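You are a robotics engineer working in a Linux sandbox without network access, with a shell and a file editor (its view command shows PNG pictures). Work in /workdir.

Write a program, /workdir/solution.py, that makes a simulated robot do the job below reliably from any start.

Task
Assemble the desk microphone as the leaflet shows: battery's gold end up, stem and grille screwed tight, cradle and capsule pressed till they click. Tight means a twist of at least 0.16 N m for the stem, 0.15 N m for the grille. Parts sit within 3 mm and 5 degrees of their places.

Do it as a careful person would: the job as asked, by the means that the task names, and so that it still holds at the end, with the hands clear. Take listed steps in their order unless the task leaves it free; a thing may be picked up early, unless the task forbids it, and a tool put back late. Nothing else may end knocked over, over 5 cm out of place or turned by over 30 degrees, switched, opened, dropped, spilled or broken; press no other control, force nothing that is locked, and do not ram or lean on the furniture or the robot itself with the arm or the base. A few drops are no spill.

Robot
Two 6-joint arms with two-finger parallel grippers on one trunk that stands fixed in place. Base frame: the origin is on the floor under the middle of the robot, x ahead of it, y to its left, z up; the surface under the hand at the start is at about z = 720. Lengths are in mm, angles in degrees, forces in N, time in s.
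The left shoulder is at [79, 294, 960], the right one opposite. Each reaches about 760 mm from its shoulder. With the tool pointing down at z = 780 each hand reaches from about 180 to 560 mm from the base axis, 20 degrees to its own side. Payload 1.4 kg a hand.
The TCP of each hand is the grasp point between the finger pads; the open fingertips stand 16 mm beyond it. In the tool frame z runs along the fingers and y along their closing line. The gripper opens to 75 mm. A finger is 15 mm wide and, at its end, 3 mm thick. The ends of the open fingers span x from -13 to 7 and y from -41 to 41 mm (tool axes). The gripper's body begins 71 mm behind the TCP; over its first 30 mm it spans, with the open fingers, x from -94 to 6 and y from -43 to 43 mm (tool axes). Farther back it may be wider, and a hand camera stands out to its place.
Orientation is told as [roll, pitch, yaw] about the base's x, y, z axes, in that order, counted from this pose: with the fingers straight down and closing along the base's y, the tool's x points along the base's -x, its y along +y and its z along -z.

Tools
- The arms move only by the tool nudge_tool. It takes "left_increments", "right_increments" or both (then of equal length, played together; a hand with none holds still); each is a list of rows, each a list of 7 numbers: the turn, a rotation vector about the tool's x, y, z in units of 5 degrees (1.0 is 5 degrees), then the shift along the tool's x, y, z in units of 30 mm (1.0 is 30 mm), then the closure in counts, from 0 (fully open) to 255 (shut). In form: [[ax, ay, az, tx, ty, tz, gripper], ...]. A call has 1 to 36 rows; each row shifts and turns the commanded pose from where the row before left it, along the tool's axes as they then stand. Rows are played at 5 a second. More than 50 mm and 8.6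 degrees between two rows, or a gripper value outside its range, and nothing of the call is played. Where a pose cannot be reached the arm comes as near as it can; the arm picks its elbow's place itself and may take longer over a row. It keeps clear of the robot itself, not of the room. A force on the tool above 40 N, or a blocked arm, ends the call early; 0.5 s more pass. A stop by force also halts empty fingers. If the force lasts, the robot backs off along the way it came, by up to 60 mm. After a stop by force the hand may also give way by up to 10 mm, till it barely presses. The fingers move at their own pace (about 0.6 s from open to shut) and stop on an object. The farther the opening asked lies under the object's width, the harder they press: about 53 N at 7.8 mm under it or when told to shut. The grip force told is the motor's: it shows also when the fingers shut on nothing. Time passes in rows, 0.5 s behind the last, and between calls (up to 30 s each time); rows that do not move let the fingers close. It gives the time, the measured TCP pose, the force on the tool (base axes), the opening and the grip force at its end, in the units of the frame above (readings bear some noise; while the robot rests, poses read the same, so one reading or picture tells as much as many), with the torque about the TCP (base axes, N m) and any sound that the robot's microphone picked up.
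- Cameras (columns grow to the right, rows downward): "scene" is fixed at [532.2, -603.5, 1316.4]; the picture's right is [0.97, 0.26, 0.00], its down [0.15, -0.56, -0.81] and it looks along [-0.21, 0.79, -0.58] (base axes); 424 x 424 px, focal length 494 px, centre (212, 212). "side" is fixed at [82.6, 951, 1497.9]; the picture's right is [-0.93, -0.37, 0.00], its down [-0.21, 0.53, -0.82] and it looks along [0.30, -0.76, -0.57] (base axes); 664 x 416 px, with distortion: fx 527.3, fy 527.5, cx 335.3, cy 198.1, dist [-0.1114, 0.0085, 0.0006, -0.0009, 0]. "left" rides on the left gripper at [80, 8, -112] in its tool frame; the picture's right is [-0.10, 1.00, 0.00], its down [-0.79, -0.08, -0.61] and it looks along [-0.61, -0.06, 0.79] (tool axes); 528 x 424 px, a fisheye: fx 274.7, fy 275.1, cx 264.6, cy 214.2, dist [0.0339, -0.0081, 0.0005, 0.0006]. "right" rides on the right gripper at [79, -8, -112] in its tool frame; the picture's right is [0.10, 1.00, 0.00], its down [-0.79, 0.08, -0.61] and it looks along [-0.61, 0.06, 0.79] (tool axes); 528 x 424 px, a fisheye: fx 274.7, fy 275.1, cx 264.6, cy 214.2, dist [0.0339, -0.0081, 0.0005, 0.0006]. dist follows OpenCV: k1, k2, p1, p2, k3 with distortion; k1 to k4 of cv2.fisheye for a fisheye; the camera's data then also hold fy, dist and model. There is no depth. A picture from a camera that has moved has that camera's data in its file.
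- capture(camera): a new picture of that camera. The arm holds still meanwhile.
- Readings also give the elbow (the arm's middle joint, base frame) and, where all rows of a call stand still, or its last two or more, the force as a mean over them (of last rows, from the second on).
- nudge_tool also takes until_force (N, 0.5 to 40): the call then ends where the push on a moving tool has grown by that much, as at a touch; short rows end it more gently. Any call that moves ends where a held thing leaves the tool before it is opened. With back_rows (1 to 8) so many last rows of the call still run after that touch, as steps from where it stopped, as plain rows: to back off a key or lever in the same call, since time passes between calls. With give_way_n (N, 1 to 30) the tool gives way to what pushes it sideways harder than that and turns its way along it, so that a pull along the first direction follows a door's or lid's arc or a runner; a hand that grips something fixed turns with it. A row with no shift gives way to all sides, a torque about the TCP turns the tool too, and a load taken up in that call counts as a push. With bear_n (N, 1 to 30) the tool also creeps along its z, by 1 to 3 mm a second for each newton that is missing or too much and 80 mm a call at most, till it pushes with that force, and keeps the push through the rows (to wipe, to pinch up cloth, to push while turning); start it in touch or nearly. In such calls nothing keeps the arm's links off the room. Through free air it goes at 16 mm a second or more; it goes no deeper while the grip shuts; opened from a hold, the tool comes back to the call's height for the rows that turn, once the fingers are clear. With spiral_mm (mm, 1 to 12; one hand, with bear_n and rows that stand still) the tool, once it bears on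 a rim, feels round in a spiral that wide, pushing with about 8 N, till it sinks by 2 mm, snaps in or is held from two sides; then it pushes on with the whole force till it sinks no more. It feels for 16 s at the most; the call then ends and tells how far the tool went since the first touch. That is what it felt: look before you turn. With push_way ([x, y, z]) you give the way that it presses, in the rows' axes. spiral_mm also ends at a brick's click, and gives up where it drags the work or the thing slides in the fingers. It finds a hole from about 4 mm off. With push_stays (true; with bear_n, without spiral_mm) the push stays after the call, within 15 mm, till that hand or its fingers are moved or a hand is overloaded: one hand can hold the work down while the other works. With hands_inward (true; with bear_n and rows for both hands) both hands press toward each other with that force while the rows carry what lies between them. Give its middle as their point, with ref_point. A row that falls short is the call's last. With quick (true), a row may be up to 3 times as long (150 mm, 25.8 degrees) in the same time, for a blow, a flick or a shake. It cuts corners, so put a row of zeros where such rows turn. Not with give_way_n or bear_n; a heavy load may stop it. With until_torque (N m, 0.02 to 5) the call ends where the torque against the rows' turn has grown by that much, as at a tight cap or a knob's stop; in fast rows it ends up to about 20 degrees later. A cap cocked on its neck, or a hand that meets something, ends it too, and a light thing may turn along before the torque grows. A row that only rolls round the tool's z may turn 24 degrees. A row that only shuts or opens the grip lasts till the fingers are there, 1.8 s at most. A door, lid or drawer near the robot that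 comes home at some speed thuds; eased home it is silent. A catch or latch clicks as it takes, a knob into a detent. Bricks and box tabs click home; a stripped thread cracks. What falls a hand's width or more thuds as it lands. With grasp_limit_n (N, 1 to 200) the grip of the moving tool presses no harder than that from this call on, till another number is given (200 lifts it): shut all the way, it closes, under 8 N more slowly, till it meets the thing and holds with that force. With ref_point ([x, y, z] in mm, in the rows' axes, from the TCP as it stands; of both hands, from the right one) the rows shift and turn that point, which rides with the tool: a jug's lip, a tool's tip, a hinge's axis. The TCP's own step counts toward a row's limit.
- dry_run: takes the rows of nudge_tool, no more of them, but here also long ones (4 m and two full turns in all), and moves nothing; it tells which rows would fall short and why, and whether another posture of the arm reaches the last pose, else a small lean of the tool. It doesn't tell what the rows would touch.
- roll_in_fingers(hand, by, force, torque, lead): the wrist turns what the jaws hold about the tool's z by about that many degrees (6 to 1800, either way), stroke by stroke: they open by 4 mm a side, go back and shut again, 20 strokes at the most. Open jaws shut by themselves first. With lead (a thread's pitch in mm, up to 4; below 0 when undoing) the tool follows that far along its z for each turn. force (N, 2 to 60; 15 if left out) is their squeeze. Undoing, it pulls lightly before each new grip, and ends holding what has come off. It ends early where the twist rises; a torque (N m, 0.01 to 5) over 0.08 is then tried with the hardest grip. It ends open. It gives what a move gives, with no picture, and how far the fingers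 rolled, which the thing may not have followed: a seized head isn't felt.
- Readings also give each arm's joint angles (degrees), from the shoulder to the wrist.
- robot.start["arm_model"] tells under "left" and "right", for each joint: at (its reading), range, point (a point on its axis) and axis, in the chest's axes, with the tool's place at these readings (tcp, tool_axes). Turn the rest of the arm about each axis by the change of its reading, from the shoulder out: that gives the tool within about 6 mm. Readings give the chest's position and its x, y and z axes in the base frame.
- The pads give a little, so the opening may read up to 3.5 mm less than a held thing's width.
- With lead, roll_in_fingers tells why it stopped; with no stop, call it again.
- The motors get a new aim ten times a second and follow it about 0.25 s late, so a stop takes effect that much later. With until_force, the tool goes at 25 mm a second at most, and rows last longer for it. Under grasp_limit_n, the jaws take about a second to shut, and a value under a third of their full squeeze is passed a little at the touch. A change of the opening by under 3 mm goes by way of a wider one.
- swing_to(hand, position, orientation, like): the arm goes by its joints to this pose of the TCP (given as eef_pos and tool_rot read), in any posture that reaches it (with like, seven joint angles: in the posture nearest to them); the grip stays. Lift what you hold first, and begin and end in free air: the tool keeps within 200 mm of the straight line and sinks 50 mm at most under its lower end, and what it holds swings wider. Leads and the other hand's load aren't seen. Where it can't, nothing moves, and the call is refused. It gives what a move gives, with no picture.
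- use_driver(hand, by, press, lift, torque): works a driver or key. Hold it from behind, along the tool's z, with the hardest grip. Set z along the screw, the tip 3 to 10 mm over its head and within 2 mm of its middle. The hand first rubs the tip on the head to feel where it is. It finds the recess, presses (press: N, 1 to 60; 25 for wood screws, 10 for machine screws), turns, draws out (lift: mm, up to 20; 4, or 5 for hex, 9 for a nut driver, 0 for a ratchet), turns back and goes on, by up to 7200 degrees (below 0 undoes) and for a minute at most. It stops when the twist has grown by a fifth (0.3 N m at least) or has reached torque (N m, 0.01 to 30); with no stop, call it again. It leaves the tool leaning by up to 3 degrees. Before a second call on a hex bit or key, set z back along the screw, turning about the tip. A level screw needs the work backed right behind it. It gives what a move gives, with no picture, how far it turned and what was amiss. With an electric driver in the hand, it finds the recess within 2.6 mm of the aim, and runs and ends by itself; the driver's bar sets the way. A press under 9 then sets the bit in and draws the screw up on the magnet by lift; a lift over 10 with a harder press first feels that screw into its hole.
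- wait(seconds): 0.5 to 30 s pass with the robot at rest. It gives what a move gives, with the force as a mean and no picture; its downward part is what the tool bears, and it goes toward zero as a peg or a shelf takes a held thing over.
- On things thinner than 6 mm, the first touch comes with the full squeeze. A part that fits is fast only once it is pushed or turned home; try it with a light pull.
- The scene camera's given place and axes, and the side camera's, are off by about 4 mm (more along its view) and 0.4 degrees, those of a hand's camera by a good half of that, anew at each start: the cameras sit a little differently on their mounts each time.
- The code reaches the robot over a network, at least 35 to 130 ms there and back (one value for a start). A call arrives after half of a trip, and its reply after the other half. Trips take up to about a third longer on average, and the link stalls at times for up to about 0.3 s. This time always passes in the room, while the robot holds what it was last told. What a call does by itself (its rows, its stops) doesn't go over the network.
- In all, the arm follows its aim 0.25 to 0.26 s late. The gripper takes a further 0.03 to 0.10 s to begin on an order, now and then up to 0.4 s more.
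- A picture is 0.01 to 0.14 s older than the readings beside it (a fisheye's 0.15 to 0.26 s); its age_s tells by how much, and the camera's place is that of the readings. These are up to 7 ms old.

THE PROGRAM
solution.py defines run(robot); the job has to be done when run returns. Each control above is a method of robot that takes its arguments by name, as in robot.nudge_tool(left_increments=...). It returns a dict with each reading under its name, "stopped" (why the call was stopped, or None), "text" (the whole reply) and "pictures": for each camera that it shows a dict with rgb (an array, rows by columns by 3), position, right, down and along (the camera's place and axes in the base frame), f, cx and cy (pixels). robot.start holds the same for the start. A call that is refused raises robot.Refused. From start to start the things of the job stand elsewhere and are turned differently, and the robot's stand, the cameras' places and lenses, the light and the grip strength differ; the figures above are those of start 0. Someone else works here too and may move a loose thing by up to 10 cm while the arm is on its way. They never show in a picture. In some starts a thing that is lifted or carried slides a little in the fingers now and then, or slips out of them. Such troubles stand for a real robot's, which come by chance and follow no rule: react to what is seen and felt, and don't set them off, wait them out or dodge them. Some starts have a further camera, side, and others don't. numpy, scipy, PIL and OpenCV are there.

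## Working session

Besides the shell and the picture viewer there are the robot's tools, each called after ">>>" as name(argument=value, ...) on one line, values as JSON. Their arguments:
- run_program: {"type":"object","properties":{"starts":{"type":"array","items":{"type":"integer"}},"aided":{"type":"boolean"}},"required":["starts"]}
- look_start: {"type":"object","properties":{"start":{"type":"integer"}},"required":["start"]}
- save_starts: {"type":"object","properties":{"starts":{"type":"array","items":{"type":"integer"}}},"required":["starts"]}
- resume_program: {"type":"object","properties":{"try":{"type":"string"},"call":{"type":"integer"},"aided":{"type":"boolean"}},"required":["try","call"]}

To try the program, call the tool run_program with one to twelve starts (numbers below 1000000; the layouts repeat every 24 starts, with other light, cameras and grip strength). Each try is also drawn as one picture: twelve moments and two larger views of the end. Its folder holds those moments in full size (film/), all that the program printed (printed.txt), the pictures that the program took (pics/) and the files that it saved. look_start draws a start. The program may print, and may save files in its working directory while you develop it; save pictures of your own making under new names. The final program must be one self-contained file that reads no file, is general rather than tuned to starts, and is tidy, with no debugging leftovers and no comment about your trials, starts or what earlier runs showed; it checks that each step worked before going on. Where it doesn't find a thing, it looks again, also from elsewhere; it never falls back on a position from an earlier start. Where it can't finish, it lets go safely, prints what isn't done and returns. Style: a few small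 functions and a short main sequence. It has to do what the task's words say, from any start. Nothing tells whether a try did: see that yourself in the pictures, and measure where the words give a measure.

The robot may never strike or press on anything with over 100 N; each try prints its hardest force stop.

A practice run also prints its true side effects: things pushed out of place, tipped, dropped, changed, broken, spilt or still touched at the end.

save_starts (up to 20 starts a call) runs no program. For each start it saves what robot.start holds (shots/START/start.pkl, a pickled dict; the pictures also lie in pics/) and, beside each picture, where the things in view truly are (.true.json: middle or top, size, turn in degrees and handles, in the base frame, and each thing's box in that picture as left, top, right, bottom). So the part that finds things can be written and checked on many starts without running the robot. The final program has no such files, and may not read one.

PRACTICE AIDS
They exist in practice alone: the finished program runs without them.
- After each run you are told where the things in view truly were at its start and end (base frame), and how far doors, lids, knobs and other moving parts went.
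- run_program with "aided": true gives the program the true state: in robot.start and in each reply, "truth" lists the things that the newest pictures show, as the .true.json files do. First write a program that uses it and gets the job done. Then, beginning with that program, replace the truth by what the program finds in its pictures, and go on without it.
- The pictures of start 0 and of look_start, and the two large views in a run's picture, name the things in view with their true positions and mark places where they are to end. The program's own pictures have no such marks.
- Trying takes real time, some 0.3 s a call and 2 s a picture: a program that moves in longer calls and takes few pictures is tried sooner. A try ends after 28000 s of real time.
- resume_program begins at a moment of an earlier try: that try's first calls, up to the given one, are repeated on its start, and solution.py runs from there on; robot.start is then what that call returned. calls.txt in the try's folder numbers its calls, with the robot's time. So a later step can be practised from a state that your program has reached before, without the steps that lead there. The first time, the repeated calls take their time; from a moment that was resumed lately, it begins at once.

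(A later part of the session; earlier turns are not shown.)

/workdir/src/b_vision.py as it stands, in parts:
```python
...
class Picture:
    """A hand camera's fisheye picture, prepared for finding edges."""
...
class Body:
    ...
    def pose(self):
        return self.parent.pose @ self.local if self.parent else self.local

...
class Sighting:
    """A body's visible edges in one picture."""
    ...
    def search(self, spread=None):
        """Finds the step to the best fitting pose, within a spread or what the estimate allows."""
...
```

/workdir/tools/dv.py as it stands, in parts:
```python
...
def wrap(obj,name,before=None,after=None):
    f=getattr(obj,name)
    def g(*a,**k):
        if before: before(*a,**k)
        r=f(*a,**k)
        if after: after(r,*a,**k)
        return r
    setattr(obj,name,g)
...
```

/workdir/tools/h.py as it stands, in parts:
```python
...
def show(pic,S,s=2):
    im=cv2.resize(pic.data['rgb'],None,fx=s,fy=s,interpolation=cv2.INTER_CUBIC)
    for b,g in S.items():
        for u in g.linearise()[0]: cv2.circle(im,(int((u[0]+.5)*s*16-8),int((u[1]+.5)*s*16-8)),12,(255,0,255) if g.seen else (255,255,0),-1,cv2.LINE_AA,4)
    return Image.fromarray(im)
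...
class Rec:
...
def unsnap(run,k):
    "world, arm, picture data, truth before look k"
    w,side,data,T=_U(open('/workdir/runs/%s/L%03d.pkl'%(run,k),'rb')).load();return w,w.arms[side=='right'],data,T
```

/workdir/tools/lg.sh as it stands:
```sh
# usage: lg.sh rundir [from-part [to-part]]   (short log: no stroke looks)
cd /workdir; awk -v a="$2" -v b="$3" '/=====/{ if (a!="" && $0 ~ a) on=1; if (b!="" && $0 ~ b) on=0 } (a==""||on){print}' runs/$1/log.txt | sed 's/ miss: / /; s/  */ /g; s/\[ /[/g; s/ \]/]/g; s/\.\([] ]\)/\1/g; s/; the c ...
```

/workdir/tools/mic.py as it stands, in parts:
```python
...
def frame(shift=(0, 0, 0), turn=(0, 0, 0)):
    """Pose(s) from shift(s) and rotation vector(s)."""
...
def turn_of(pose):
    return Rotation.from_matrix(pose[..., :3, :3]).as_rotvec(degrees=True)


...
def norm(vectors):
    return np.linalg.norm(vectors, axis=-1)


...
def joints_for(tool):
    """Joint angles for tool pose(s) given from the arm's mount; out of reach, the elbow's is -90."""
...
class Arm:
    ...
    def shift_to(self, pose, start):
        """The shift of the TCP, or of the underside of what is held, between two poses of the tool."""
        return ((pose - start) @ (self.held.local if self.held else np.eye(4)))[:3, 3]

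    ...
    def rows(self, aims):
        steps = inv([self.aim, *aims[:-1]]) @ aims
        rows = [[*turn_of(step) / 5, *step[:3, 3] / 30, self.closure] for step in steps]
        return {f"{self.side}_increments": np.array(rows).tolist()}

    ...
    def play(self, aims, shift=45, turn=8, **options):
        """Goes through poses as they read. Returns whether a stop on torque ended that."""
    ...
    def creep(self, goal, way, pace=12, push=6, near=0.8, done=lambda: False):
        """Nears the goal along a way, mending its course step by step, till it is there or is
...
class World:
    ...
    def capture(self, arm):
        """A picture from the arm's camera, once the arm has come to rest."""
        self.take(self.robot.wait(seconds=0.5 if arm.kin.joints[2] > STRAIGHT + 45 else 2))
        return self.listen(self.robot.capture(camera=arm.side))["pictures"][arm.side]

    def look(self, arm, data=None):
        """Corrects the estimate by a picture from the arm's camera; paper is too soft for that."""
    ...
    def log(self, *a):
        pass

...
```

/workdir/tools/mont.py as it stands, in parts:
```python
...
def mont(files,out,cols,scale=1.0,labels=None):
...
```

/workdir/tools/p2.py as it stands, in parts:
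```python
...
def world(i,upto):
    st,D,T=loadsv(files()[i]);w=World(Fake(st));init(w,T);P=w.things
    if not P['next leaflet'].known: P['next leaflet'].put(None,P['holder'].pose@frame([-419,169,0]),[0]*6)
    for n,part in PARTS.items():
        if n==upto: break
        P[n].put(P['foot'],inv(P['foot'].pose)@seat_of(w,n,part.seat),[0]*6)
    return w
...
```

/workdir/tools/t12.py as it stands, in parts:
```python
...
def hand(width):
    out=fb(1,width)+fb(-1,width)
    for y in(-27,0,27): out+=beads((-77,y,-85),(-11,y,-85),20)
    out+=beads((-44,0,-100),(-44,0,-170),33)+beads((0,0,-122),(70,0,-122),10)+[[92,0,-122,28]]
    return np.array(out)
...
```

```bash
cd /workdir && sed -n 370,392p runs/046_start84/calls.txt | cut -c1-250; ls runs/046_start84 | head -30; cat tools/ed.py tools/build.sh
```

```text
370 600.7 s dry_run
371 605.1 s nudge_tool
372 606.2 s wait
373 606.3 s capture
374 608.5 s nudge_tool
375 609.3 s nudge_tool
376 610.5 s wait
377 610.6 s capture
378 611.6 s nudge_tool
379 612.5 s nudge_tool
380 613.3 s nudge_tool
381 614.1 s nudge_tool
382 615.0 s nudge_tool
383 615.9 s nudge_tool
384 616.8 s nudge_tool
385 617.8 s nudge_tool
386 618.6 s nudge_tool
387 620.9 s nudge_tool
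388 622.4 s nudge_tool
389 622.5 s dry_run
390 624.4 s nudge_tool
391 625.5 s wait
392 625.6 s capture
K.pkl
L003.pkl
L004.pkl
L005.pkl
L006.pkl
L007.pkl
L008.pkl
L009.pkl
L010.pkl
L011.pkl
L012.pkl
L013.pkl
L014.pkl
L015.pkl
L016.pkl
L017.pkl
L018.pkl
L019.pkl
L020.pkl
L021.pkl
L022.pkl
L023.pkl
L024.pkl
L025.pkl
L026.pkl
L027.pkl
L028.pkl
L029.pkl
L030.pkl
L031.pkl
import glob
def sub(a,b):
    fs=[f for f in sorted(glob.glob('/workdir/src/*.py')) if a in open(f).read()]
    assert len(fs)==1 and open(fs[0]).read().count(a)==1,(a,fs)
    s=open(fs[0]).read(); open(fs[0],'w').write(s.replace(a,b))
cd /workdir; cat src/[a-z]_*.py > tools/mic.py
```

```bash
cd /workdir && cat > solution.py <<'EOF'
import sys; sys.path.insert(0,'/workdir/tools')
from dv import *
def run(robot):
    w,arm,data,T=unsnap('046_start84',59)
    w.robot=Rec(robot);w.look(arm,data)
    b=w.things['battery']
    def played(r,a,*s,**k):
        l=a.world.robot.last
        print('lag',a.shift_to(a.aim,a.kin.read),turn_of(a.aim@inv(a.kin.read)),'miss',a.shift_to(b.pose@a.grip.local,a.pose),'dq',(joints_for(frame(-a.kin.mount)@a.aim)-a.kin.joints).round(2),'q',l['left_joint angles'],'F',a.force)
    wrap(Arm,'play',after=played)
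    played(0,arm)
    way=arm.retreat[:3,3]-(b.pose@arm.grip.local)[:3,3];way/=norm(way)
    print(way)
    arm.creep(b.pose@arm.grip.local,-way)
    print(w.robot.last['text'])
    for k in range(3):
        arm.play([frame([-2,1.5,0])@arm.aim])
    print(robot.dry_run(**arm.rows([frame([-2,1.5,0])@arm.aim]))['text'])
    w.robot.capture(camera='left');w.robot.capture(camera='scene')
EOF
```

```text
(no output)
```

>>> resume_program(try="046_start84", call=377, aided=true)

```text
start 84: the program ran to its end; ended at 620 s after 13 calls; force stops 0; side effects: none; picture: runs/047_start84/film.png
truly, at the start (base frame, mm): cast foot middle [504.0, 130.0, 735.0], turned 6.0 degrees; microphone body middle [467.0, -108.0, 755.0], turned -27.0 degrees; battery middle [362.0, 102.0, 745.0], turned -107.0 degrees; foam sleeve middle [366.0, 246.0, 736.0], turned -67.0 degrees; pop shield middle [500.0, 241.0, 812.0], turned -90.0 degrees; stem middle [370.0, 340.0, 744.0], turned 153.0 degrees; shock cradle middle [602.0, 356.0, 740.0], turned 145.0 degrees; capsule middle [471.0, 5.0, 736.0], turned 60.0 degrees; grille middle [535.0, 9.0, 743.0], turned 105.0 degrees; camera bracket middle [400.0, 477.0, 725.0], turned -94.0 degrees; link plug middle [510.0, 415.0, 740.0], turned -90.0 degrees; lock pin middle [514.0, 480.0, 727.0], turned -90.0 degrees; lock pin middle [514.0, 535.0, 727.0], turned -90.0 degrees; thumb nut middle [361.0, 610.0, 733.0], turned -90.0 degrees; leaflet middle [654.0, 74.0, 867.0], turned -89.0 degrees
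truly, at the end (base frame, mm): cast foot middle [505.0, 130.0, 735.0], turned 6.0 degrees; microphone body middle [503.0, 141.0, 827.0], turned 2.0 degrees; battery middle [362.0, 102.0, 745.0], turned -107.0 degrees; foam sleeve middle [366.0, 246.0, 736.0], turned -67.0 degrees; pop shield middle [508.0, 248.0, 812.0], turned -90.0 degrees; stem middle [503.0, 141.0, 762.0], turned 25.0 degrees; shock cradle middle [503.0, 141.0, 795.0], turned 130.0 degrees; capsule middle [471.0, 5.0, 736.0], turned 60.0 degrees; grille middle [535.0, 9.0, 743.0], turned 105.0 degrees; leaflet middle [654.0, 74.0, 867.0], turned -89.0 degrees; link plug middle [510.0, 415.0, 740.0], turned -90.0 degrees; camera bracket middle [400.0, 477.0, 725.0], turned -94.0 degrees; lock pin middle [514.0, 480.0, 727.0], turned -90.0 degrees
lag [-7.4  6.3 -6.2] [1.8 2.  0.3] miss [  3.5  -1.3 -22.7] dq [-0.   0.8 -0.1  2.   0.4  0.2] q [35.0, 19.9, 0.0, 127.4, 6.5, 92.3, 4.8] F [-1.3  1.  -0.3]
[-0.3  0.2  0.9]
lag [-7.4  6.2 -6.5] [1.7 1.9 0.3] miss [ -1.    1.3 -12.9] dq [-0.   0.8 -0.   1.8  0.4  0.1] q [35.0, 22.4, 0.0, 126.9, 4.6, 92.3, 4.8] F [-0.8  0.8  1. ]
lag [-7.   6.7 -7.4] [1.8 2.  0.3] miss [-2.7  2.8 -7.9] dq [ 0.1  1.  -0.1  1.8  0.4  0.1] q [35.0, 23.6, 0.0, 126.6, 3.6, 92.3, 4.8] F [-0.3  1.4  0.8]
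lag [-7.7  6.2 -7.3] [1.9 2.  0.2] miss [-4.8  3.1 -3.9] dq [-0.1  1.  -0.1  1.9  0.5  0.1] q [34.9, 24.6, 0.0, 126.4, 2.8, 92.3, 4.8] F [-3.4  1.2  3.2]
lag [-6.6  6.5 -7.3] [1.8 2.  0.3] miss [-4.6  3.8 -1.3] dq [ 0.1  1.1 -0.2  1.8  0.4  0. ] q [35.0, 25.0, 0.0, 126.5, 2.4, 92.3, 4.8] F [-1.2  1.5 -0.1]
lag [-7.5  7.4 -7.6] [1.8 2.  0.2] miss [-6.1  4.9 -0.5] dq [ 0.1  0.9  0.   1.7  0.3 -0.1] q [35.0, 25.4, 0.0, 126.2, 2.2, 92.3, 4.8] F [-2.   1.   1.5]
lag [-7.3  7.9 -7. ] [1.9 2.1 0.3] miss [-6.3  5.6  1.3] dq [ 0.2  0.9 -0.1  2.1  0.3 -0.1] q [35.1, 25.8, 0.0, 126.2, 1.8, 92.3, 4.8] F [-0.9  1.1  2.4]
lag [-7.4  7.6 -7.2] [1.9 2.2 0.3] miss [-6.8  5.5  2.3] dq [ 0.2  0.9 -0.1  2.   0.3 -0. ] q [35.0, 26.0, 0.0, 126.2, 1.5, 92.3, 4.8] F [-1.1  0.6  0. ]
t: 616.8
left_eef_pos: [365.0, 90.0, 773.7]
left_tool_rot: [0.0, -26.4, -29.7]
left_force: [-1.1, 0.6, 0.0]
left_torque: [0.02, 0.01, -0.01]
left_width: 25.6
left_grip_force: 0.0
left_joint angles: [35.0, 26.0, 0.0, 126.2, 1.5, 92.3, 4.8]
left_elbow: [171.0, 222.0, 1197.0]
right_eef_pos: [221.2, -397.7, 980.1]
right_tool_rot: [2.3, 1.9, -6.4]
right_force: [0.8, 0.4, 0.4]
right_torque: [-0.03, 0.0, -0.01]
right_width: 75.0
right_grip_force: 0.0
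right_joint angles: [-27.7, -7.0, 0.0, 111.5, 78.1, 88.5, -21.3]
right_elbow: [48.9, -294.0, 1222.1]
left joints allow a turn about the tool's z of: [130.0, -110.0]
chest position: [0.0, 0.0, 960.0]
chest axes: [[1.0, 0.0, 0.0], [0.0, 1.0, 0.0], [0.0, 0.0, 1.0]]
lag [-8.9  8.5 -6.5] [1.9 2.1 0.2] miss [-6.4  5.1  2.9] dq [ 0.1  0.6  0.3  2.   0.4 -0.1] q [35.0, 26.0, 0.0, 126.4, 1.3, 92.3, 4.8] F [-1.  -0.6  0.1]
lag [-7.   6.9 -4.4] [1.6 1.7 0.2] miss [-2.7  2.4  4.7] dq [ 0.1  0.3  0.1  1.9  0.3 -0.1] q [34.9, 25.8, 0.0, 127.3, 1.1, 92.3, 4.8] F [ 1.3 -1.5 -1.4]
lag [-8.4  8.1 -4.5] [1.7 1.9 0.2] miss [-2.2  2.2  4.6] dq [ 0.1  0.2  0.4  2.   0.3 -0.1] q [35.0, 25.6, 0.0, 127.7, 0.8, 92.3, 4.8] F [ 1.7 -1.2 -1. ]
every row is in reach
```

```bash
cd /workdir && W=230 sh tools/lg.sh 046_start84 cradle battery | head -60; grep -n "fallen short" -B6 runs/046_start74/log.txt | cut -c1-220 | head -40
```

```text
220 ===== cradle t=404 foot [505 130 0 6 0]
226 look35 r crad 0.59/0.44 miss:gril true [602 356 0 145 0] est [600 370.5 0]
226 search cradle known present 1.08 share 0.90 best 0.80 [497.7 70.7] [602 356 0 145 0]
232 look36 l crad 0.73/0.51 true [602 356 0 145 0] est [599.6 370.6 0]
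238 look37 r crad 0.57/0.20! true [602 356 0 145 0] est [599.6 370.9 0]
238 search cradle known present 1.02 share 0.90 best 0.88 [457.1 67.5] [602 356 0 145 0]
244 look38 l crad 0.54/0.19! true [602 356 0 145 0] est [599.6 370.9 0]
248 look39 l crad 0.77/0.28! true [602 356 0 145 0] est [599.3 371.2 0]
254 look40 r crad 0.65/0.52 true [602 356 0 145 0] est [599.3 371.3 0]
254 search cradle known present 0.93 share 0.90 best 0.75 [448.3 105.8] [602 356 0 145 0]
258 look41 r crad 0.67/0.50 true [602 356 0 145 0] est [599.3 371.4 0]
258 search cradle known present 0.98 share 0.89 best 0.85 [467.9 75.9] [602 356 0 145 0]
264 look42 l settle 1.3/0.1 crad 0.73/0.74 true [602 356 0 145 0] est [599.2 371.3 0]
264 search holder present 0.00 share 1.00 best 1.36 [503 257.4] [508 248 2 -90 7]
264 plan 0.83 left p22 h5 z32 w53
269 look43 l crad 0.67/0.67 true [602 356 0 145 0] est [599 370.9 0]
273 look44 l settle 0.4/0.0 crad 0.62/0.60 true [602 356 0 145 0] est [598.9 370.8 0]
277 reached l p22 h5 [-0.3 0.4 -0.6] [-0.1 -0 0.3] push -0.1
278 held w52.6
281 look45 l settle 1.1/0.1 slide 1.35/1.37 [-1 1 -1] crad 0.64/0.63 true [601 356 18 145 1] est [598 370.5 18]
285 look46 l slide 1.41/1.44 [-1 1 1] crad 0.72/0.62 true [-3.8 -0.4] z88 tilt2 yaw130 | est [-1.7 -0.3] z88.4 tilt1
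291 look47 l settle 0.9/0.1 slide 1.43/1.44 [-1 1 1] crad 0.72/0.59 true [-2.8 0.6] z79 tilt1 yaw130 | est [-1 0.2] z78.8 tilt1
296 look48 l slide 1.41/1.43 [-1 2 -2] crad 0.71/0.64 true [-1.8 -0.4] z72 tilt1 yaw130 | est [0 -0.1] z71.7 tilt0
 [302] heard: snap
304 press p25 h-12 65.1/2 63.7/0 61.6/1 57.9/1 54.9/0 53.8/2 53.6/4 53.1/7 off [-1.8 0.2] lag [-4.9 3.1 -12.1]
304 press p25 h-12 off [-1.8 0.2] lag [-4.9 3.1 -12.1]
309 look49 l settle 0.5/0.0 crad 0.68/0.59 true [-0.8 -0.4] z54 tilt0 yaw130 | est [-0.4 0.3] z53.9 tilt0
309 ===== body t=0 foot [505 130 0 6 0]
309 plan 0.81 left p32 h-45 z49 w42
314 look50 l settle 0.9/0.1 body 0.66/0.68 true [467 -108 0 -27 0] est [475.3 -101.1 0]
314 search body known present 1.05 share 0.85 best 0.91 [484.7 -114.5] [467 -108 0 -27 0]
314 search grille known present 0.92 share 0.89 best 0.67 [550.8 -68.1] [535 9 0 105 0]
319 look51 l settle 0.7/0.1 body 0.65/0.59 true [467 -108 0 -27 0] est [475.3 -100.9 0]
324 reached l p32 h-45 [0.2 -0.5 -0.3] [-0.2 -0.1 0.6] push 1.1
325 held w41.0
body: the left arm has fallen short
331 look52 l slide 1.43/1.44 [-1 0 2] body 0.74/0.62 true [-4.8 -1.4] z123 tilt2 yaw2 | est [-4.8 -0.6] z123.6 tilt2
337 look53 l slide 1.46/1.48 [-1 0 1] body 0.76/0.65 true [-0.8 -0.4] z108 tilt2 yaw2 | est [-1.2 0.1] z109.1 tilt1
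345 look54 l slide 1.51/1.50 [0 -0 0] body 0.76/0.64 true [-0.8 -0.4] z98 tilt2 yaw2 | est [-0.7 0] z98.3 tilt1
348 creep short [0.5 0.9 3.1] q [-21.2 26.9 10.2 -71.9 4.9 8.4] 98.3/-2 97.9/-1 97.9/-2 F [0.7 -0.9 -1.8]
350 look55 l slide 1.49/1.49 [-1 0 1] body 0.76/0.63 miss:stem true [-0.8 -0.4] z97 tilt2 yaw2 | est [-1 0.3] z98.0 tilt1
353 creep short [0.4 1.2 3] q [-21.2 26.9 10.3 -71.9 4.9 8.4] 98.0/-2 98.0/-1 98.0/-2 F [0.5 -0.7 -1.7]
355 look56 l slide 1.50/1.48 [-0 0 0] body 0.76/0.62 true [-0.8 -0.4] z97 tilt2 yaw2 | est [-1.2 0.4] z98.1 tilt1
361 press p34 h-12 96.5/-1 93.7/-1 91.8/0 91.3/3 91.0/4 90.5/6 off [-0.3 1.4] lag [-1.6 4.6 -18.7]
363 press p33 h-12 83.6/2 71.7/3 off [0.4 1.4] lag [-0.7 4.4 -9.1]
368 look57 l settle 1.4/0.3 body 0.73/0.66 true [-0.8 -0.4] z71 tilt0 yaw2 | est [-0.7 0.4] z71.2 tilt0
96-322 plan 0.82 right p32 h20 z49 w42
97-327  look45 r body 0.70/0.68 miss: true [ 488. -136.    0.   68.    0.] est [ 480.8 -142.9    0. ]
98-327   search holder known present 1.07 share 0.85 best 0.61 [ 634.6 -239.5] [550. 141.   4. -90.   0.]
99-332  look46 r body 0.70/0.61 miss:shie true [ 488. -136.    0.   68.    0.] est [ 480.7 -143.     0. ]
100-337 reached r p32 h20 [0.2 0.  0.8] [0.2 0.  0.2] push 1.8
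101-338 held w41.0
102:body: the right arm has fallen short
--
118-408  look56 l slide 1.06/1.04 [-2.  4.  0.] batt 0.71/0.58 miss: true [ 0.1 -0.7] z140 tilt0 yaw90 | est [ 0.4 -0.1] z140.2 tilt0
119-415 press p51 h-36 136.0/1 132.3/-0 128.5/1 124.5/1 120.8/0 118.0/0 114.2/1 off [ 0.5 -0.2] lag [ 1.2 -1.4 -0.2]
120-415 press p51 h-36 off [ 0.5 -0.2] lag [ 1.2 -1.4 -0.2]
121-419  look57 l batt 0.58/0.61 miss: true [ 1.1 -0.7] z105 tilt0 yaw90 | est [ 0.8 -0.3] z105.3 tilt0
122-419 ===== capsule t=0 foot [496.  -2.   0. -71.   0.]
123-419 plan 0.77 right p32 h25 z26 w26
124:capsule: the right arm has fallen short
```

```bash
cd /workdir && cat runs/0[34]*/log.txt | grep -E '^  \[[0-9]+\]' | sed 's/^  \[[0-9]*\] //; s/[0-9][0-9.]*/N/g' | cut -c1-200 | sort | uniq -c | sort -rn | head -30
```

```text
     63 stops so far: N, the hardest at N N
     48 stopped in row N (left hand): the torque grew by the amount asked; the commanded pose is now the measured one
     40 heard: snap
     24 stopped in row N (right hand): the torque grew by the amount asked; the commanded pose is now the measured one
     18 the right forearm leant on something, up to N N
      4 heard: thud
      3 every row is in reach
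      2 left hand out of reach, approached as far as the arm can: row N (row N: the arm would meet the robot's body; short by N mm and N degrees)
      2 heard: pop
      1 the right forearm leant on something, up to N N / stopped in row N (right hand): the arm was blocked; the commanded pose is now the measured one
      1 stops so far: N, the hardest at N N / stopped in row N (left hand): the force on the tool passed its limit at N N (the readings are from after the stop); the commanded pose is now the measured one
      1 stopped in row N (left hand): the held thing left the tool; the commanded pose is now the measured one
      1 stopped in row N (left hand): the arm was blocked; the commanded pose is now the measured one
      1 right hand would fall short: row N (row N: joint N at its end (N is at the shoulder); short by N mm and N degrees; another posture of the arm reaches the last pose)
      1 left hand out of reach, approached as far as the arm can: row N (row N: the arm can't take that pose from this posture; short by N mm and N degrees)
```

```bash
cd /workdir && W=230 sh tools/lg.sh 046_start78 shield | head -24; echo; W=230 sh tools/lg.sh 046_start79 shield | head -40
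```

```text
784 ===== shield t=0 foot [513 68 0 89 0]
784 plan 0.62 left p31 h-0 z149 w60
791 look99 l shie 0.73/0.63 true [500 191 4 -90 0] est [522.2 184.5 3.7]
796 look100 l shie 0.71/0.61 true [500 191 4 -90 0] est [522.2 184.5 3.7]
800 reached l p32 h-1 [-0.3 0.7 -0] [-0.1 -0.1 0.4] push -0.3
801 held w57.0
804 look101 l slide 1.38/1.39 [-1 1 1] shie 0.72/0.68 true [498 192 24 -90 0] est [520.2 185.7 23.9]
808 look102 l slide 0.98/1.01 [-4 3 9] shie 0.86/0.85 true [-0.5 3.8] z46 tilt0 yaw-92 | est [0.4 3.6] z45.7 tilt1
813 look103 l slide 0.71/0.92 [-2 2 -22] TAKEN shie 0.73/0.29 true [559 67 32 -92 0] est [636.2 60.5 41]
shield: it has slid in the fingers
818 look104 l slide 0.58/1.37 [1 -3 21] TAKEN shie 0.71/0.68 true [477 192 52 -95 20] est [469.2 188.3 53.2]
shield: it has slid in the fingers
822 look105 l slide 0.83/0.98 [-5 4 10] TAKEN shie 0.86/0.73 true [2.5 4.8] z44 tilt1 yaw-91 | est [-2.2 3.9] z45.3 tilt10
shield: it has slid in the fingers
826 look106 l slide 0.66/1.00 [4 2 -26] TAKEN shie 0.79/0.78 true [565 71 39 -89 10] est [641.1 67.4 51.7]
shield: it has slid in the fingers
830 look107 l slide 0.61/1.33 [2 -4 15] TAKEN shie 0.71/0.69 true [479 194 50 -94 14] est [480.4 189.1 51]
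shield: it has slid in the fingers
834 look108 l slide 0.95/1.00 [-3 3 6] shie 0.78/0.80 true [0.5 2.8] z42 tilt1 yaw-91 | est [0.6 2.4] z42.3 tilt1
840 look109 l settle 1.0/0.1 slide 0.77/0.90 [-3 3 -22] TAKEN shie 0.74/0.42 true [559 67 32 -91 0] est [635.9 60.6 41.1]
shield: it has slid in the fingers
845 look110 l settle 1.5/0.1 slide 0.58/1.37 [3 -5 20] TAKEN shie 0.72/0.69 true [476 193 52 -96 20] est [468.4 190.1 53.4]
shield: it has slid in the fingers
850 look111 l slide 0.93/1.01 [-4 3 8] shie 0.85/0.86 true [0.5 1.8] z44 tilt1 yaw-91 | est [0.7 1.6] z43.4 tilt1

634 ===== shield t=0 foot [377 -59 0 75 0]
634 plan 0.73 left p-25 h90 z157 w8
640 look89 l shie 0.73/0.64 miss:crad true [450 91 4 -90 0] est [463.7 93.3 3.6]
645 look90 l shie 0.66/0.63 miss:crad,stem true [450 91 4 -90 0] est [463.6 93.3 3.6]
649 reached l p-26 h90 [-0.6 0.1 -0.3] [-0.5 0.4 0.5] push 1.0
650 held w6.3
654 look91 l settle 0.8/0.1 slide 1.12/1.22 [-3 1 14] shie 0.75/0.73 miss:stem true [449 91 25 -91 1] est [460.4 93.4 24.2]
658 look92 l slide 1.14/1.10 [-6 5 18] shie 0.67/0.79 true [2.1 2] z43 tilt1 yaw-105 | est [1 0.4] z42.0 tilt1
665 look93 l slide 1.08/1.07 [4 1 -19] shie 0.60/0.73 true [1.1 2] z29 tilt2 yaw-106 | est [0 -0.1] z28.9 tilt1
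669 look94 l slide 1.10/1.09 [-2 4 1] shie 0.61/0.63 true [2.1 2] z24 tilt2 yaw-105 | est [0.9 -0.3] z24.1 tilt1
676 look95 l slide 1.13/1.09 [-0 -0 1] shie 0.62/0.72 true [2.1 3] z21 tilt3 yaw-106 | est [0.7 -0.2] z21.1 tilt1
682 press p-24 h75 16.5/2 16.4/2 16.2/3 16.1/5 16.5/5 16.0/6 off [-1.3 6.2] lag [-4.2 9.3 -21.7]
shield: it doesn't go in
686 look96 l settle 0.6/0.1 slide 1.10/1.08 [3 1 -15] shie 0.57/0.60 true [3.1 3] z44 tilt3 yaw-106 | est [2.4 3.7] z44.4 tilt3
shield: it has slid in the fingers
688 look97 l slide 0.98/1.08 [2 1 -11] shie 0.63/0.75 true [3.1 3] z44 tilt3 yaw-106 | est [2.5 3.8] z44.4 tilt3
694 look98 l slide 1.05/1.17 [1 0 16] shie 0.67/0.81 true [0.1 -2] z31 tilt0 yaw-106 | est [-0 -1.4] z29.6 tilt1
700 creep short [-0.2 -0.5 2.9] q [-33 49.4 -29.4 -26.3 -24.6 106.8] 27.9/-0 27.4/0 20.4/-0 23.9/1 21.2/-0 20.6/-0 F [2.6 -1 -0.4]
702 look99 l slide 1.06/1.13 [-8 10 18] shie 0.67/0.78 true [1.1 -2] z22 tilt0 yaw-106 | est [1 -1.1] z21.0 tilt0
709 press p-27 h75 19.0/1 17.2/0 16.4/3 16.3/3 15.9/4 16.2/5 15.9/6 off [-0.7 2.7] lag [-3.1 5.9 -23.9]
shield: it doesn't go in
713 look100 l settle 0.4/0.1 slide 1.19/1.16 [-0 1 2] shie 0.72/0.95 true [2.1 1] z43 tilt0 yaw-106 | est [0.9 0.7] z41.1 tilt2
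718 look101 l settle 0.5/0.1 slide 1.13/1.13 [-5 11 -0] shie 0.73/0.91 true [1.1 -1] z34 tilt1 yaw-106 | est [-0.1 -1] z32.6 tilt1
725 look102 l slide 1.11/1.12 [-4 11 -1] shie 0.70/0.78 true [2.1 -1] z23 tilt1 yaw-106 | est [0.4 -1.1] z21.7 tilt1
731 press p-26 h74 18.7/1 16.4/2 15.8/5 15.7/5 15.5/5 15.3/6 off [-0.5 2.7] lag [-0.5 5.9 -21.9]
shield: it doesn't go in
737 look103 l slide 1.14/1.15 [3 0 -13] shie 0.78/0.78 true [452 90 42 -91 1] est [463.9 91 40.5]
744 look104 l slide 1.14/1.16 [2 3 -12] shie 0.74/0.65 true [453 93 32 -91 2] est [466 91.6 31.1]
749 look105 l slide 1.13/1.15 [3 2 -18] shie 0.71/0.57 true [453 94 22 -91 2] est [465.4 92.5 21.9]
753 look106 l slide 1.11/1.14 [2 7 -20] shie 0.72/0.62 miss:crad,stem true [452 94 20 -91 3] est [464.1 92.4 19.8]
759 press p-24 h90 17.0/0 15.1/2 15.1/4 14.6/5 14.1/5 13.7/7 off [-5.9 8.3] lag [-8.9 11.6 -21.9]
shield: it doesn't go in
763 look107 l slide 1.13/1.15 [-3 9 -0] shie 0.73/0.63 true [452 94 40 -91 3] est [463.4 91.3 39.3]
769 look108 l slide 1.09/1.12 [4 0 -15] shie 0.69/0.58 true [452 94 31 -91 4] est [464.4 91.1 31.3]
775 look109 l slide 1.12/1.13 [1 4 -14] shie 0.69/0.64 true [452 95 21 -91 5] est [464 91.8 21.8]
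778 look110 l settle 0.5/0.0 slide 1.10/1.12 [-1 11 -14] shie 0.63/0.59 miss:stem true [452 96 20 -91 5] est [463.8 91.6 20.6]
781 look111 l slide 1.13/1.15 [-2 4 1] shie 0.64/0.60 miss:stem true [452 97 19 -91 6] est [463.7 91.7 20.7]
787 press p-21 h90 17.2/-1 15.3/2 15.1/5 15.0/5 14.9/5 14.5/9 off [-4.1 3.1] lag [-7 6.5 -22.4]
shield: it doesn't go in
791 look112 l settle 1.4/0.2 slide 1.09/1.10 [-2 5 1] shie 0.61/0.60 miss:stem true [452 98 38 -91 6] est [463.2 90.2 40.1]
```

```bash
cd /workdir && grep -h "TAKEN" runs/046_*/log.txt | wc -l; for r in runs/046_*; do grep "TAKEN" $r/log.txt | sed "s|^|${r#runs/046_start} |; s/  */ /g" | cut -c1-170 | head -4; done; cat tools/mont.py; tools/py tools/mont.py view/m.png 3 0.6 runs/046_start76/o038.jpg runs/046_start77/o047.jpg runs/046_start79/o044.jpg runs/046_start79/o045.jpg runs/046_start78/o102.jpg runs/046_start78/o103.jpg
```

```text
29
76 265 look38 l slide 1.15/1.32 [ 7. 11. -12.] TAKEN batt 0.62/0.71 miss: true [455. -6. 19. 108. 1.] est [462. -3.5 8.9]
77 330 look47 r slide 1.07/1.32 [ -3. 24. -10.] TAKEN batt 0.64/0.61 miss: true [ 270. -136. 23. 119. 0.] est [ 273.1 -120.9 -0.6]
78 813 look103 l slide 0.71/0.92 [ -2. 2. -22.] TAKEN shie 0.73/0.29 miss: true [559. 67. 32. -92. 0.] est [636.2 60.5 41. ]
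78 818 look104 l slide 0.58/1.37 [ 1. -3. 21.] TAKEN shie 0.71/0.68 miss: true [477. 192. 52. -95. 20.] est [469.2 188.3 53.2]
78 822 look105 l slide 0.83/0.98 [-5. 4. 10.] TAKEN shie 0.86/0.73 miss: true [2.5 4.8] z44 tilt1 yaw-91 | est [-2.2 3.9] z45.3 tilt10
78 826 look106 l slide 0.66/1.00 [ 4. 2. -26.] TAKEN shie 0.79/0.78 miss: true [565. 71. 39. -89. 10.] est [641.1 67.4 51.7]
79 307 look45 r slide 1.05/1.20 [-11. 11. 16.] TAKEN batt 0.70/0.56 miss:hand true [1.1 1. ] z148 tilt0 yaw14 | est [ 1.9 -2.3] z141.1 tilt17
79 312 look46 r slide 0.89/1.44 [ 6. 27. -25.] TAKEN batt 0.67/0.29! miss:stem true [-2.9 -7. ] z162 tilt17 yaw119 | est [12.7 7.3] z140.3 tilt24
79 826 look118 l slide 0.95/1.14 [ -1. 16. -24.] TAKEN shie 0.81/0.87 miss:crad true [454. 104. 29. -91. 12.] est [466.4 155.1 28.2]
80 397 look53 l slide 0.93/1.11 [-10. 13. -22.] TAKEN batt 0.85/0.89 miss: true [352. 63. 27. -73. 2.] est [349.7 45.1 14.9]
80 948 look130 l slide 0.96/1.22 [-0. -1. -8.] TAKEN shie 0.56/0.67 miss: true [437. 196. 33. -45. 8.] est [429.2 194. 42.4]
81 20 look5 l slide 0.83/0.96 [ 7. 17. 15.] TAKEN stem 0.33/0.24! miss: true [516. 226. 18. -85. 1.] est [514. 227.7 0.7]
81 24 look6 l slide 0.89/1.02 [ -3. -16. -15.] TAKEN stem 0.71/0.87 miss: true [-0.9 6.6] z68 tilt15 yaw-121 | est [-0.6 6.1] z71.2 tilt14
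81 317 look45 l slide 0.97/1.16 [-2. 1. 7.] TAKEN batt 0.89/0.98 miss: true [477. 51. 18. 138. 1.] est [482.2 45.1 16.7]
82 779 look104 l slide 1.00/1.17 [-4. 3. 13.] TAKEN shie 0.51/0.49 miss: true [ 525. 113. 42. -167. 1.] est [520.9 141.1 45.2]
82 783 look105 l settle 1.0/0.2 slide 1.15/1.34 [ 3. -1. -12.] TAKEN shie 0.66/0.76 miss: true [ 2.7 -6.5] z42 tilt12 yaw-171 | est [ 1.5 -5.5] z44.4 tilt12
83 225 look35 r settle 0.7/0.1 slide 1.19/1.40 [-2. 4. -5.] TAKEN crad 0.73/0.23! miss: true [ 3.4 -2.5] z83 tilt5 yaw-161 | est [ 4.9 -2.3] z86.6 tilt5
83 502 look75 r settle 0.6/0.1 slide 0.83/1.01 [ 7. 16. -15.] TAKEN gril 0.41/0.25! miss: true [ 442. -224. 20. 175. 1.] est [ 449.2 -226. 4. ]
83 506 look76 r slide 0.83/1.00 [-13. -14. 15.] TAKEN gril 0.72/0.84 miss: true [ 412. -121. 35. -142. 15.] est [ 408.3 -129.4 43.2]
85 233 look34 r settle 0.7/0.1 slide 0.82/1.04 [ 0. 5. -1.] TAKEN body 0.67/0.69 miss: true [-0.8 -3.6] z111 tilt2 yaw46 | est [-1.1 -2.9] z111.2 tilt1
import sys
from PIL import Image, ImageDraw
def mont(files,out,cols,scale=1.0,labels=None):
    ims=[Image.open(f).convert('RGB') if isinstance(f,str) else f for f in files]
    if scale!=1: ims=[i.resize((int(i.width*scale),int(i.height*scale)),Image.LANCZOS) for i in ims]
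    w=max(i.width for i in ims);h=max(i.height for i in ims)
    rows=(len(ims)+cols-1)//cols
    M=Image.new('RGB',(w*cols,h*rows))
    for k,i in enumerate(ims):
        M.paste(i,((k%cols)*w,(k//cols)*h))
        t=labels[k] if labels else (files[k][-28:] if isinstance(files[k],str) else str(k))
        ImageDraw.Draw(M).text(((k%cols)*w+3,(k//cols)*h+3),t,fill=(255,255,0))
    M.save(out)
if __name__=='__main__':
    mont(sys.argv[4:],sys.argv[1],int(sys.argv[2]),float(sys.argv[3]))
```

View /workdir/view/m.png

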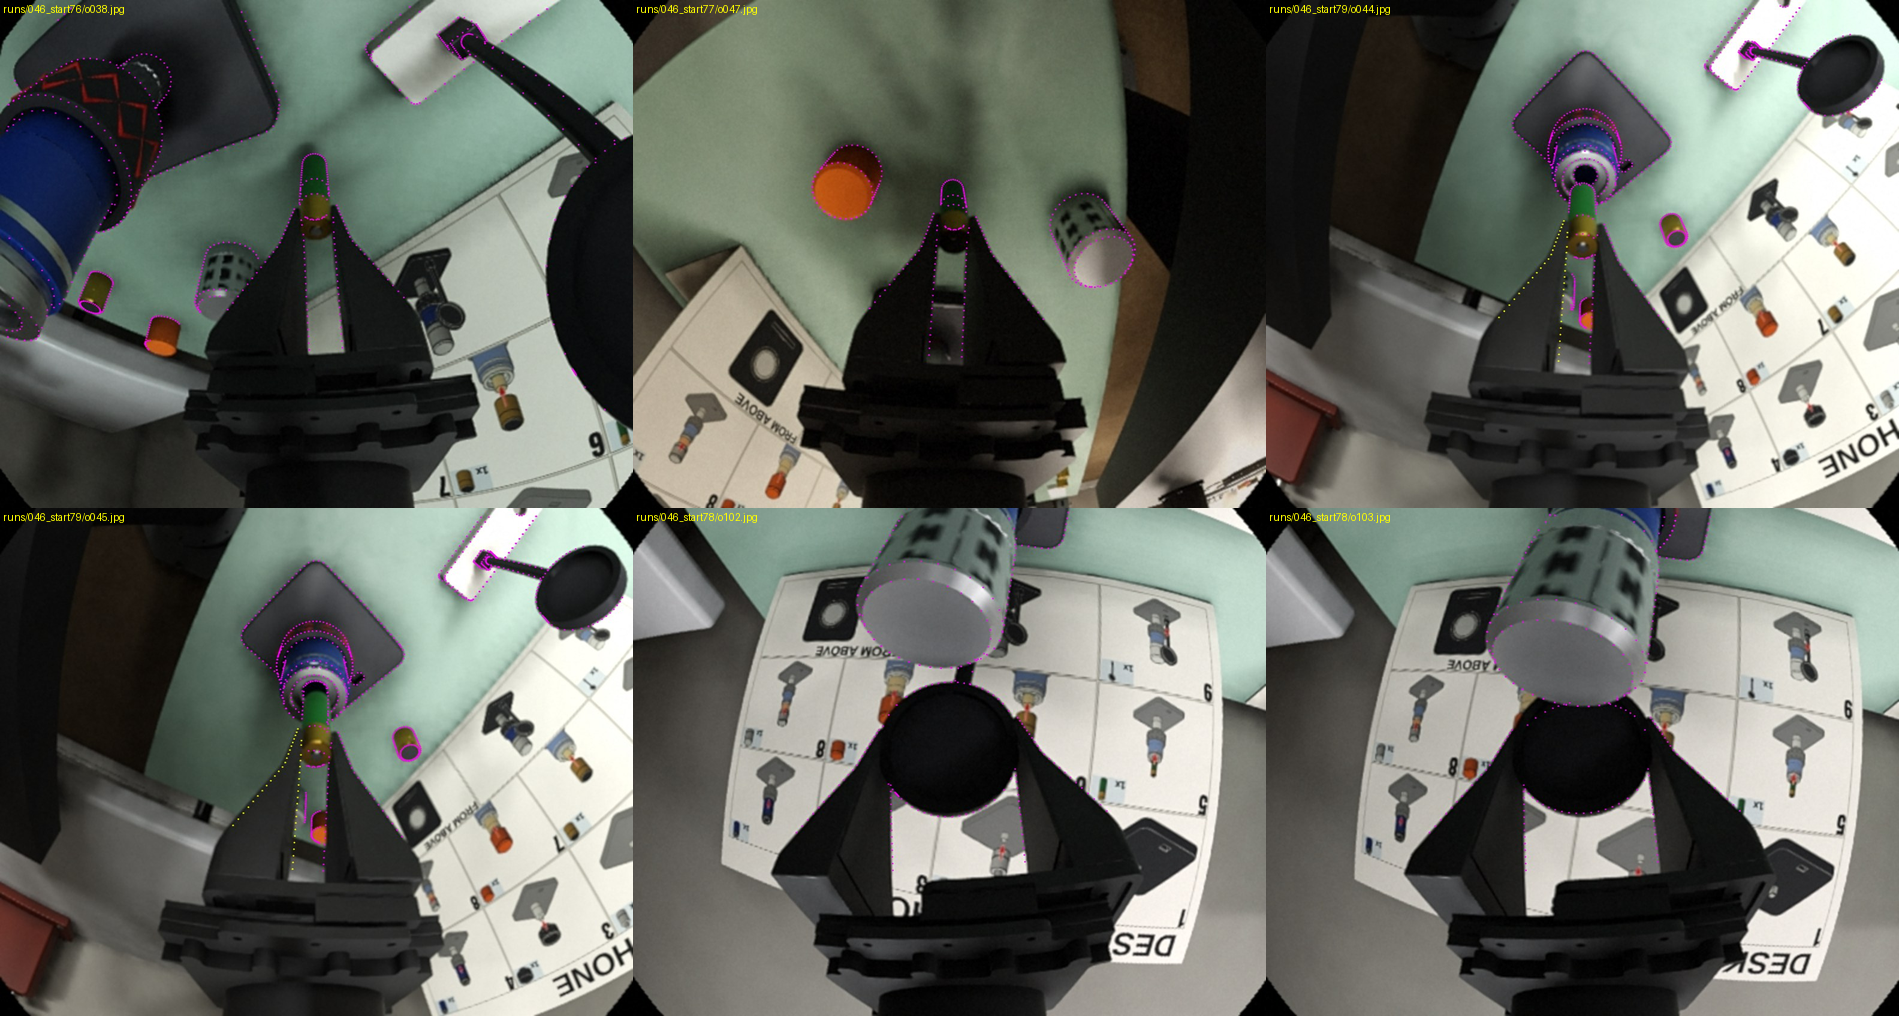

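```bash
cd /workdir && ls runs/*/L010.pkl | sed 's|/L010.pkl||; s|runs/||' | tr '\n' ' '; cat > tools/t22.py <<'EOF'
from h import *
import mont
ims=[]
for run,ks in (('046_start79',(42,43,44,45)),('046_start76',(37,38,39,40))):
  for k in ks:
    w,arm,data,T=unsnap(run,k);pic=Picture(data)
    S={b:Sighting(b,arm.camera,pic,[o for o in arm.hand+w.known if not o.name==b.name=='hand']) for b in arm.hand[:2]+[w.things['battery']]}
    print(k,arm.width,arm.camera.local[:3,3],turn_of(arm.camera.local))
    d=dict(data);d['rgb']=(255*(data['rgb']/255.)**.6).astype('uint8');pic.data=d
    ims.append(show(pic,S,4).crop((800,450,1300,1250)))
mont.mont(ims,'view/m.png',4,.8)
EOF
tools/py tools/t22.py
```

```text
046_start74 046_start75 046_start76 046_start77 046_start78 046_start79 046_start80 046_start81 046_start82 046_start83 046_start84 046_start85 42 25.7 [  82.9   -7.7 -113.1] [-30.4 -27.6  80.9]
43 12.9 [  82.8   -7.7 -113.2] [-30.4 -27.6  80.9]
44 12.9 [  82.8   -7.7 -113.2] [-30.4 -27.6  80.9]
45 12.9 [  82.9   -7.8 -113.3] [-30.4 -27.6  80.9]
37 25.7 [  77.1    7.7 -114.9] [-28.7 -31.6  91.8]
38 12.9 [  77.1    7.7 -114.9] [-28.7 -31.6  91.8]
39 12.9 [  77.1    7.7 -115. ] [-28.7 -31.6  91.8]
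40 12.9 [  77.2    7.7 -115.1] [-28.7 -31.6  91.8]
```

View /workdir/view/m.png

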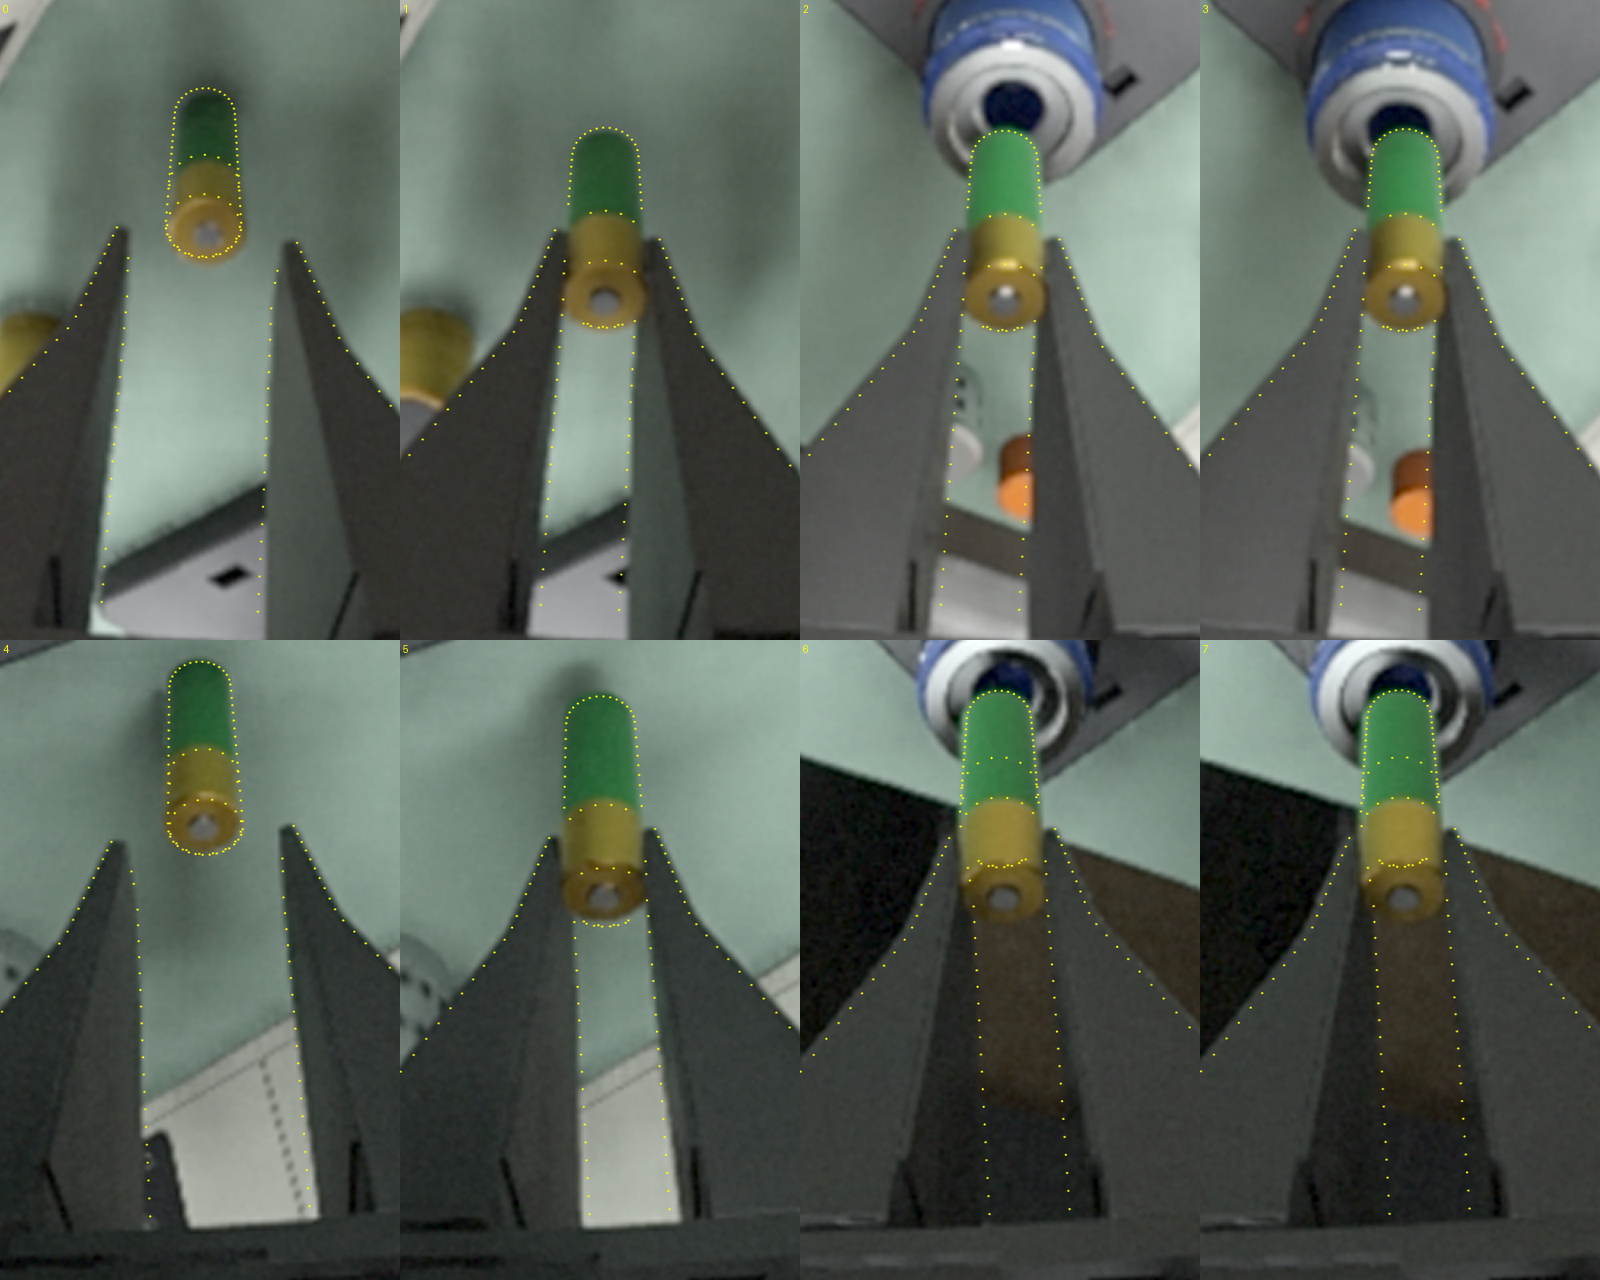

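```bash
cd /workdir && nproc && cat > tools/t23.py <<'EOF'
# collects held-part looks with a trusted in-hand pose
from h import *
import glob,re
out=[]
for run in sorted(glob.glob('runs/046_*')):
    run=run[5:];bad=False
    for l in open('runs/%s/log.txt'%run):
        if ' held w' in l: bad=False;n=0
        if 'press' in l: bad=True
        m=re.search(r'look(\d+) .*slide',l)
        if m:
            k=int(m.group(1))
            if not bad and n<3: out.append((run,k,'TAKEN' in l));n+=1
            if 'TAKEN' in l: bad=True
pickle.dump(out,open('view/held.pkl','wb'));print(len(out),[o for o in out if o[2]])
import mont
ims=[]
for run,k,t in out:
    if t and run[-2:] in('80','81','82','83','85'):
        w,arm,data,T=unsnap(run,k);pic=Picture(data)
        S={b:Sighting(b,arm.camera,pic,arm.hand+w.known) for b in [arm.held]}
        d=dict(data);d['rgb']=(255*(data['rgb']/255.)**.6).astype('uint8');pic.data=d
        ims.append(show(pic,S,3).crop((560,150,1040,950)));print(run,k,arm.held.name)
mont.mont(ims,'view/m.png',4,.8)
EOF
tools/py tools/t23.py
```

```text
2
256 [('046_start76', 38, True), ('046_start77', 47, True), ('046_start78', 103, True), ('046_start79', 45, True), ('046_start80', 53, True), ('046_start81', 5, True), ('046_start81', 45, True), ('046_start82', 104, True), ('046_start83', 75, True), ('046_start85', 34, True)]
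046_start80 53 battery
046_start81 5 stem
046_start81 45 battery
046_start82 104 shield
046_start83 75 grille
046_start85 34 body
```

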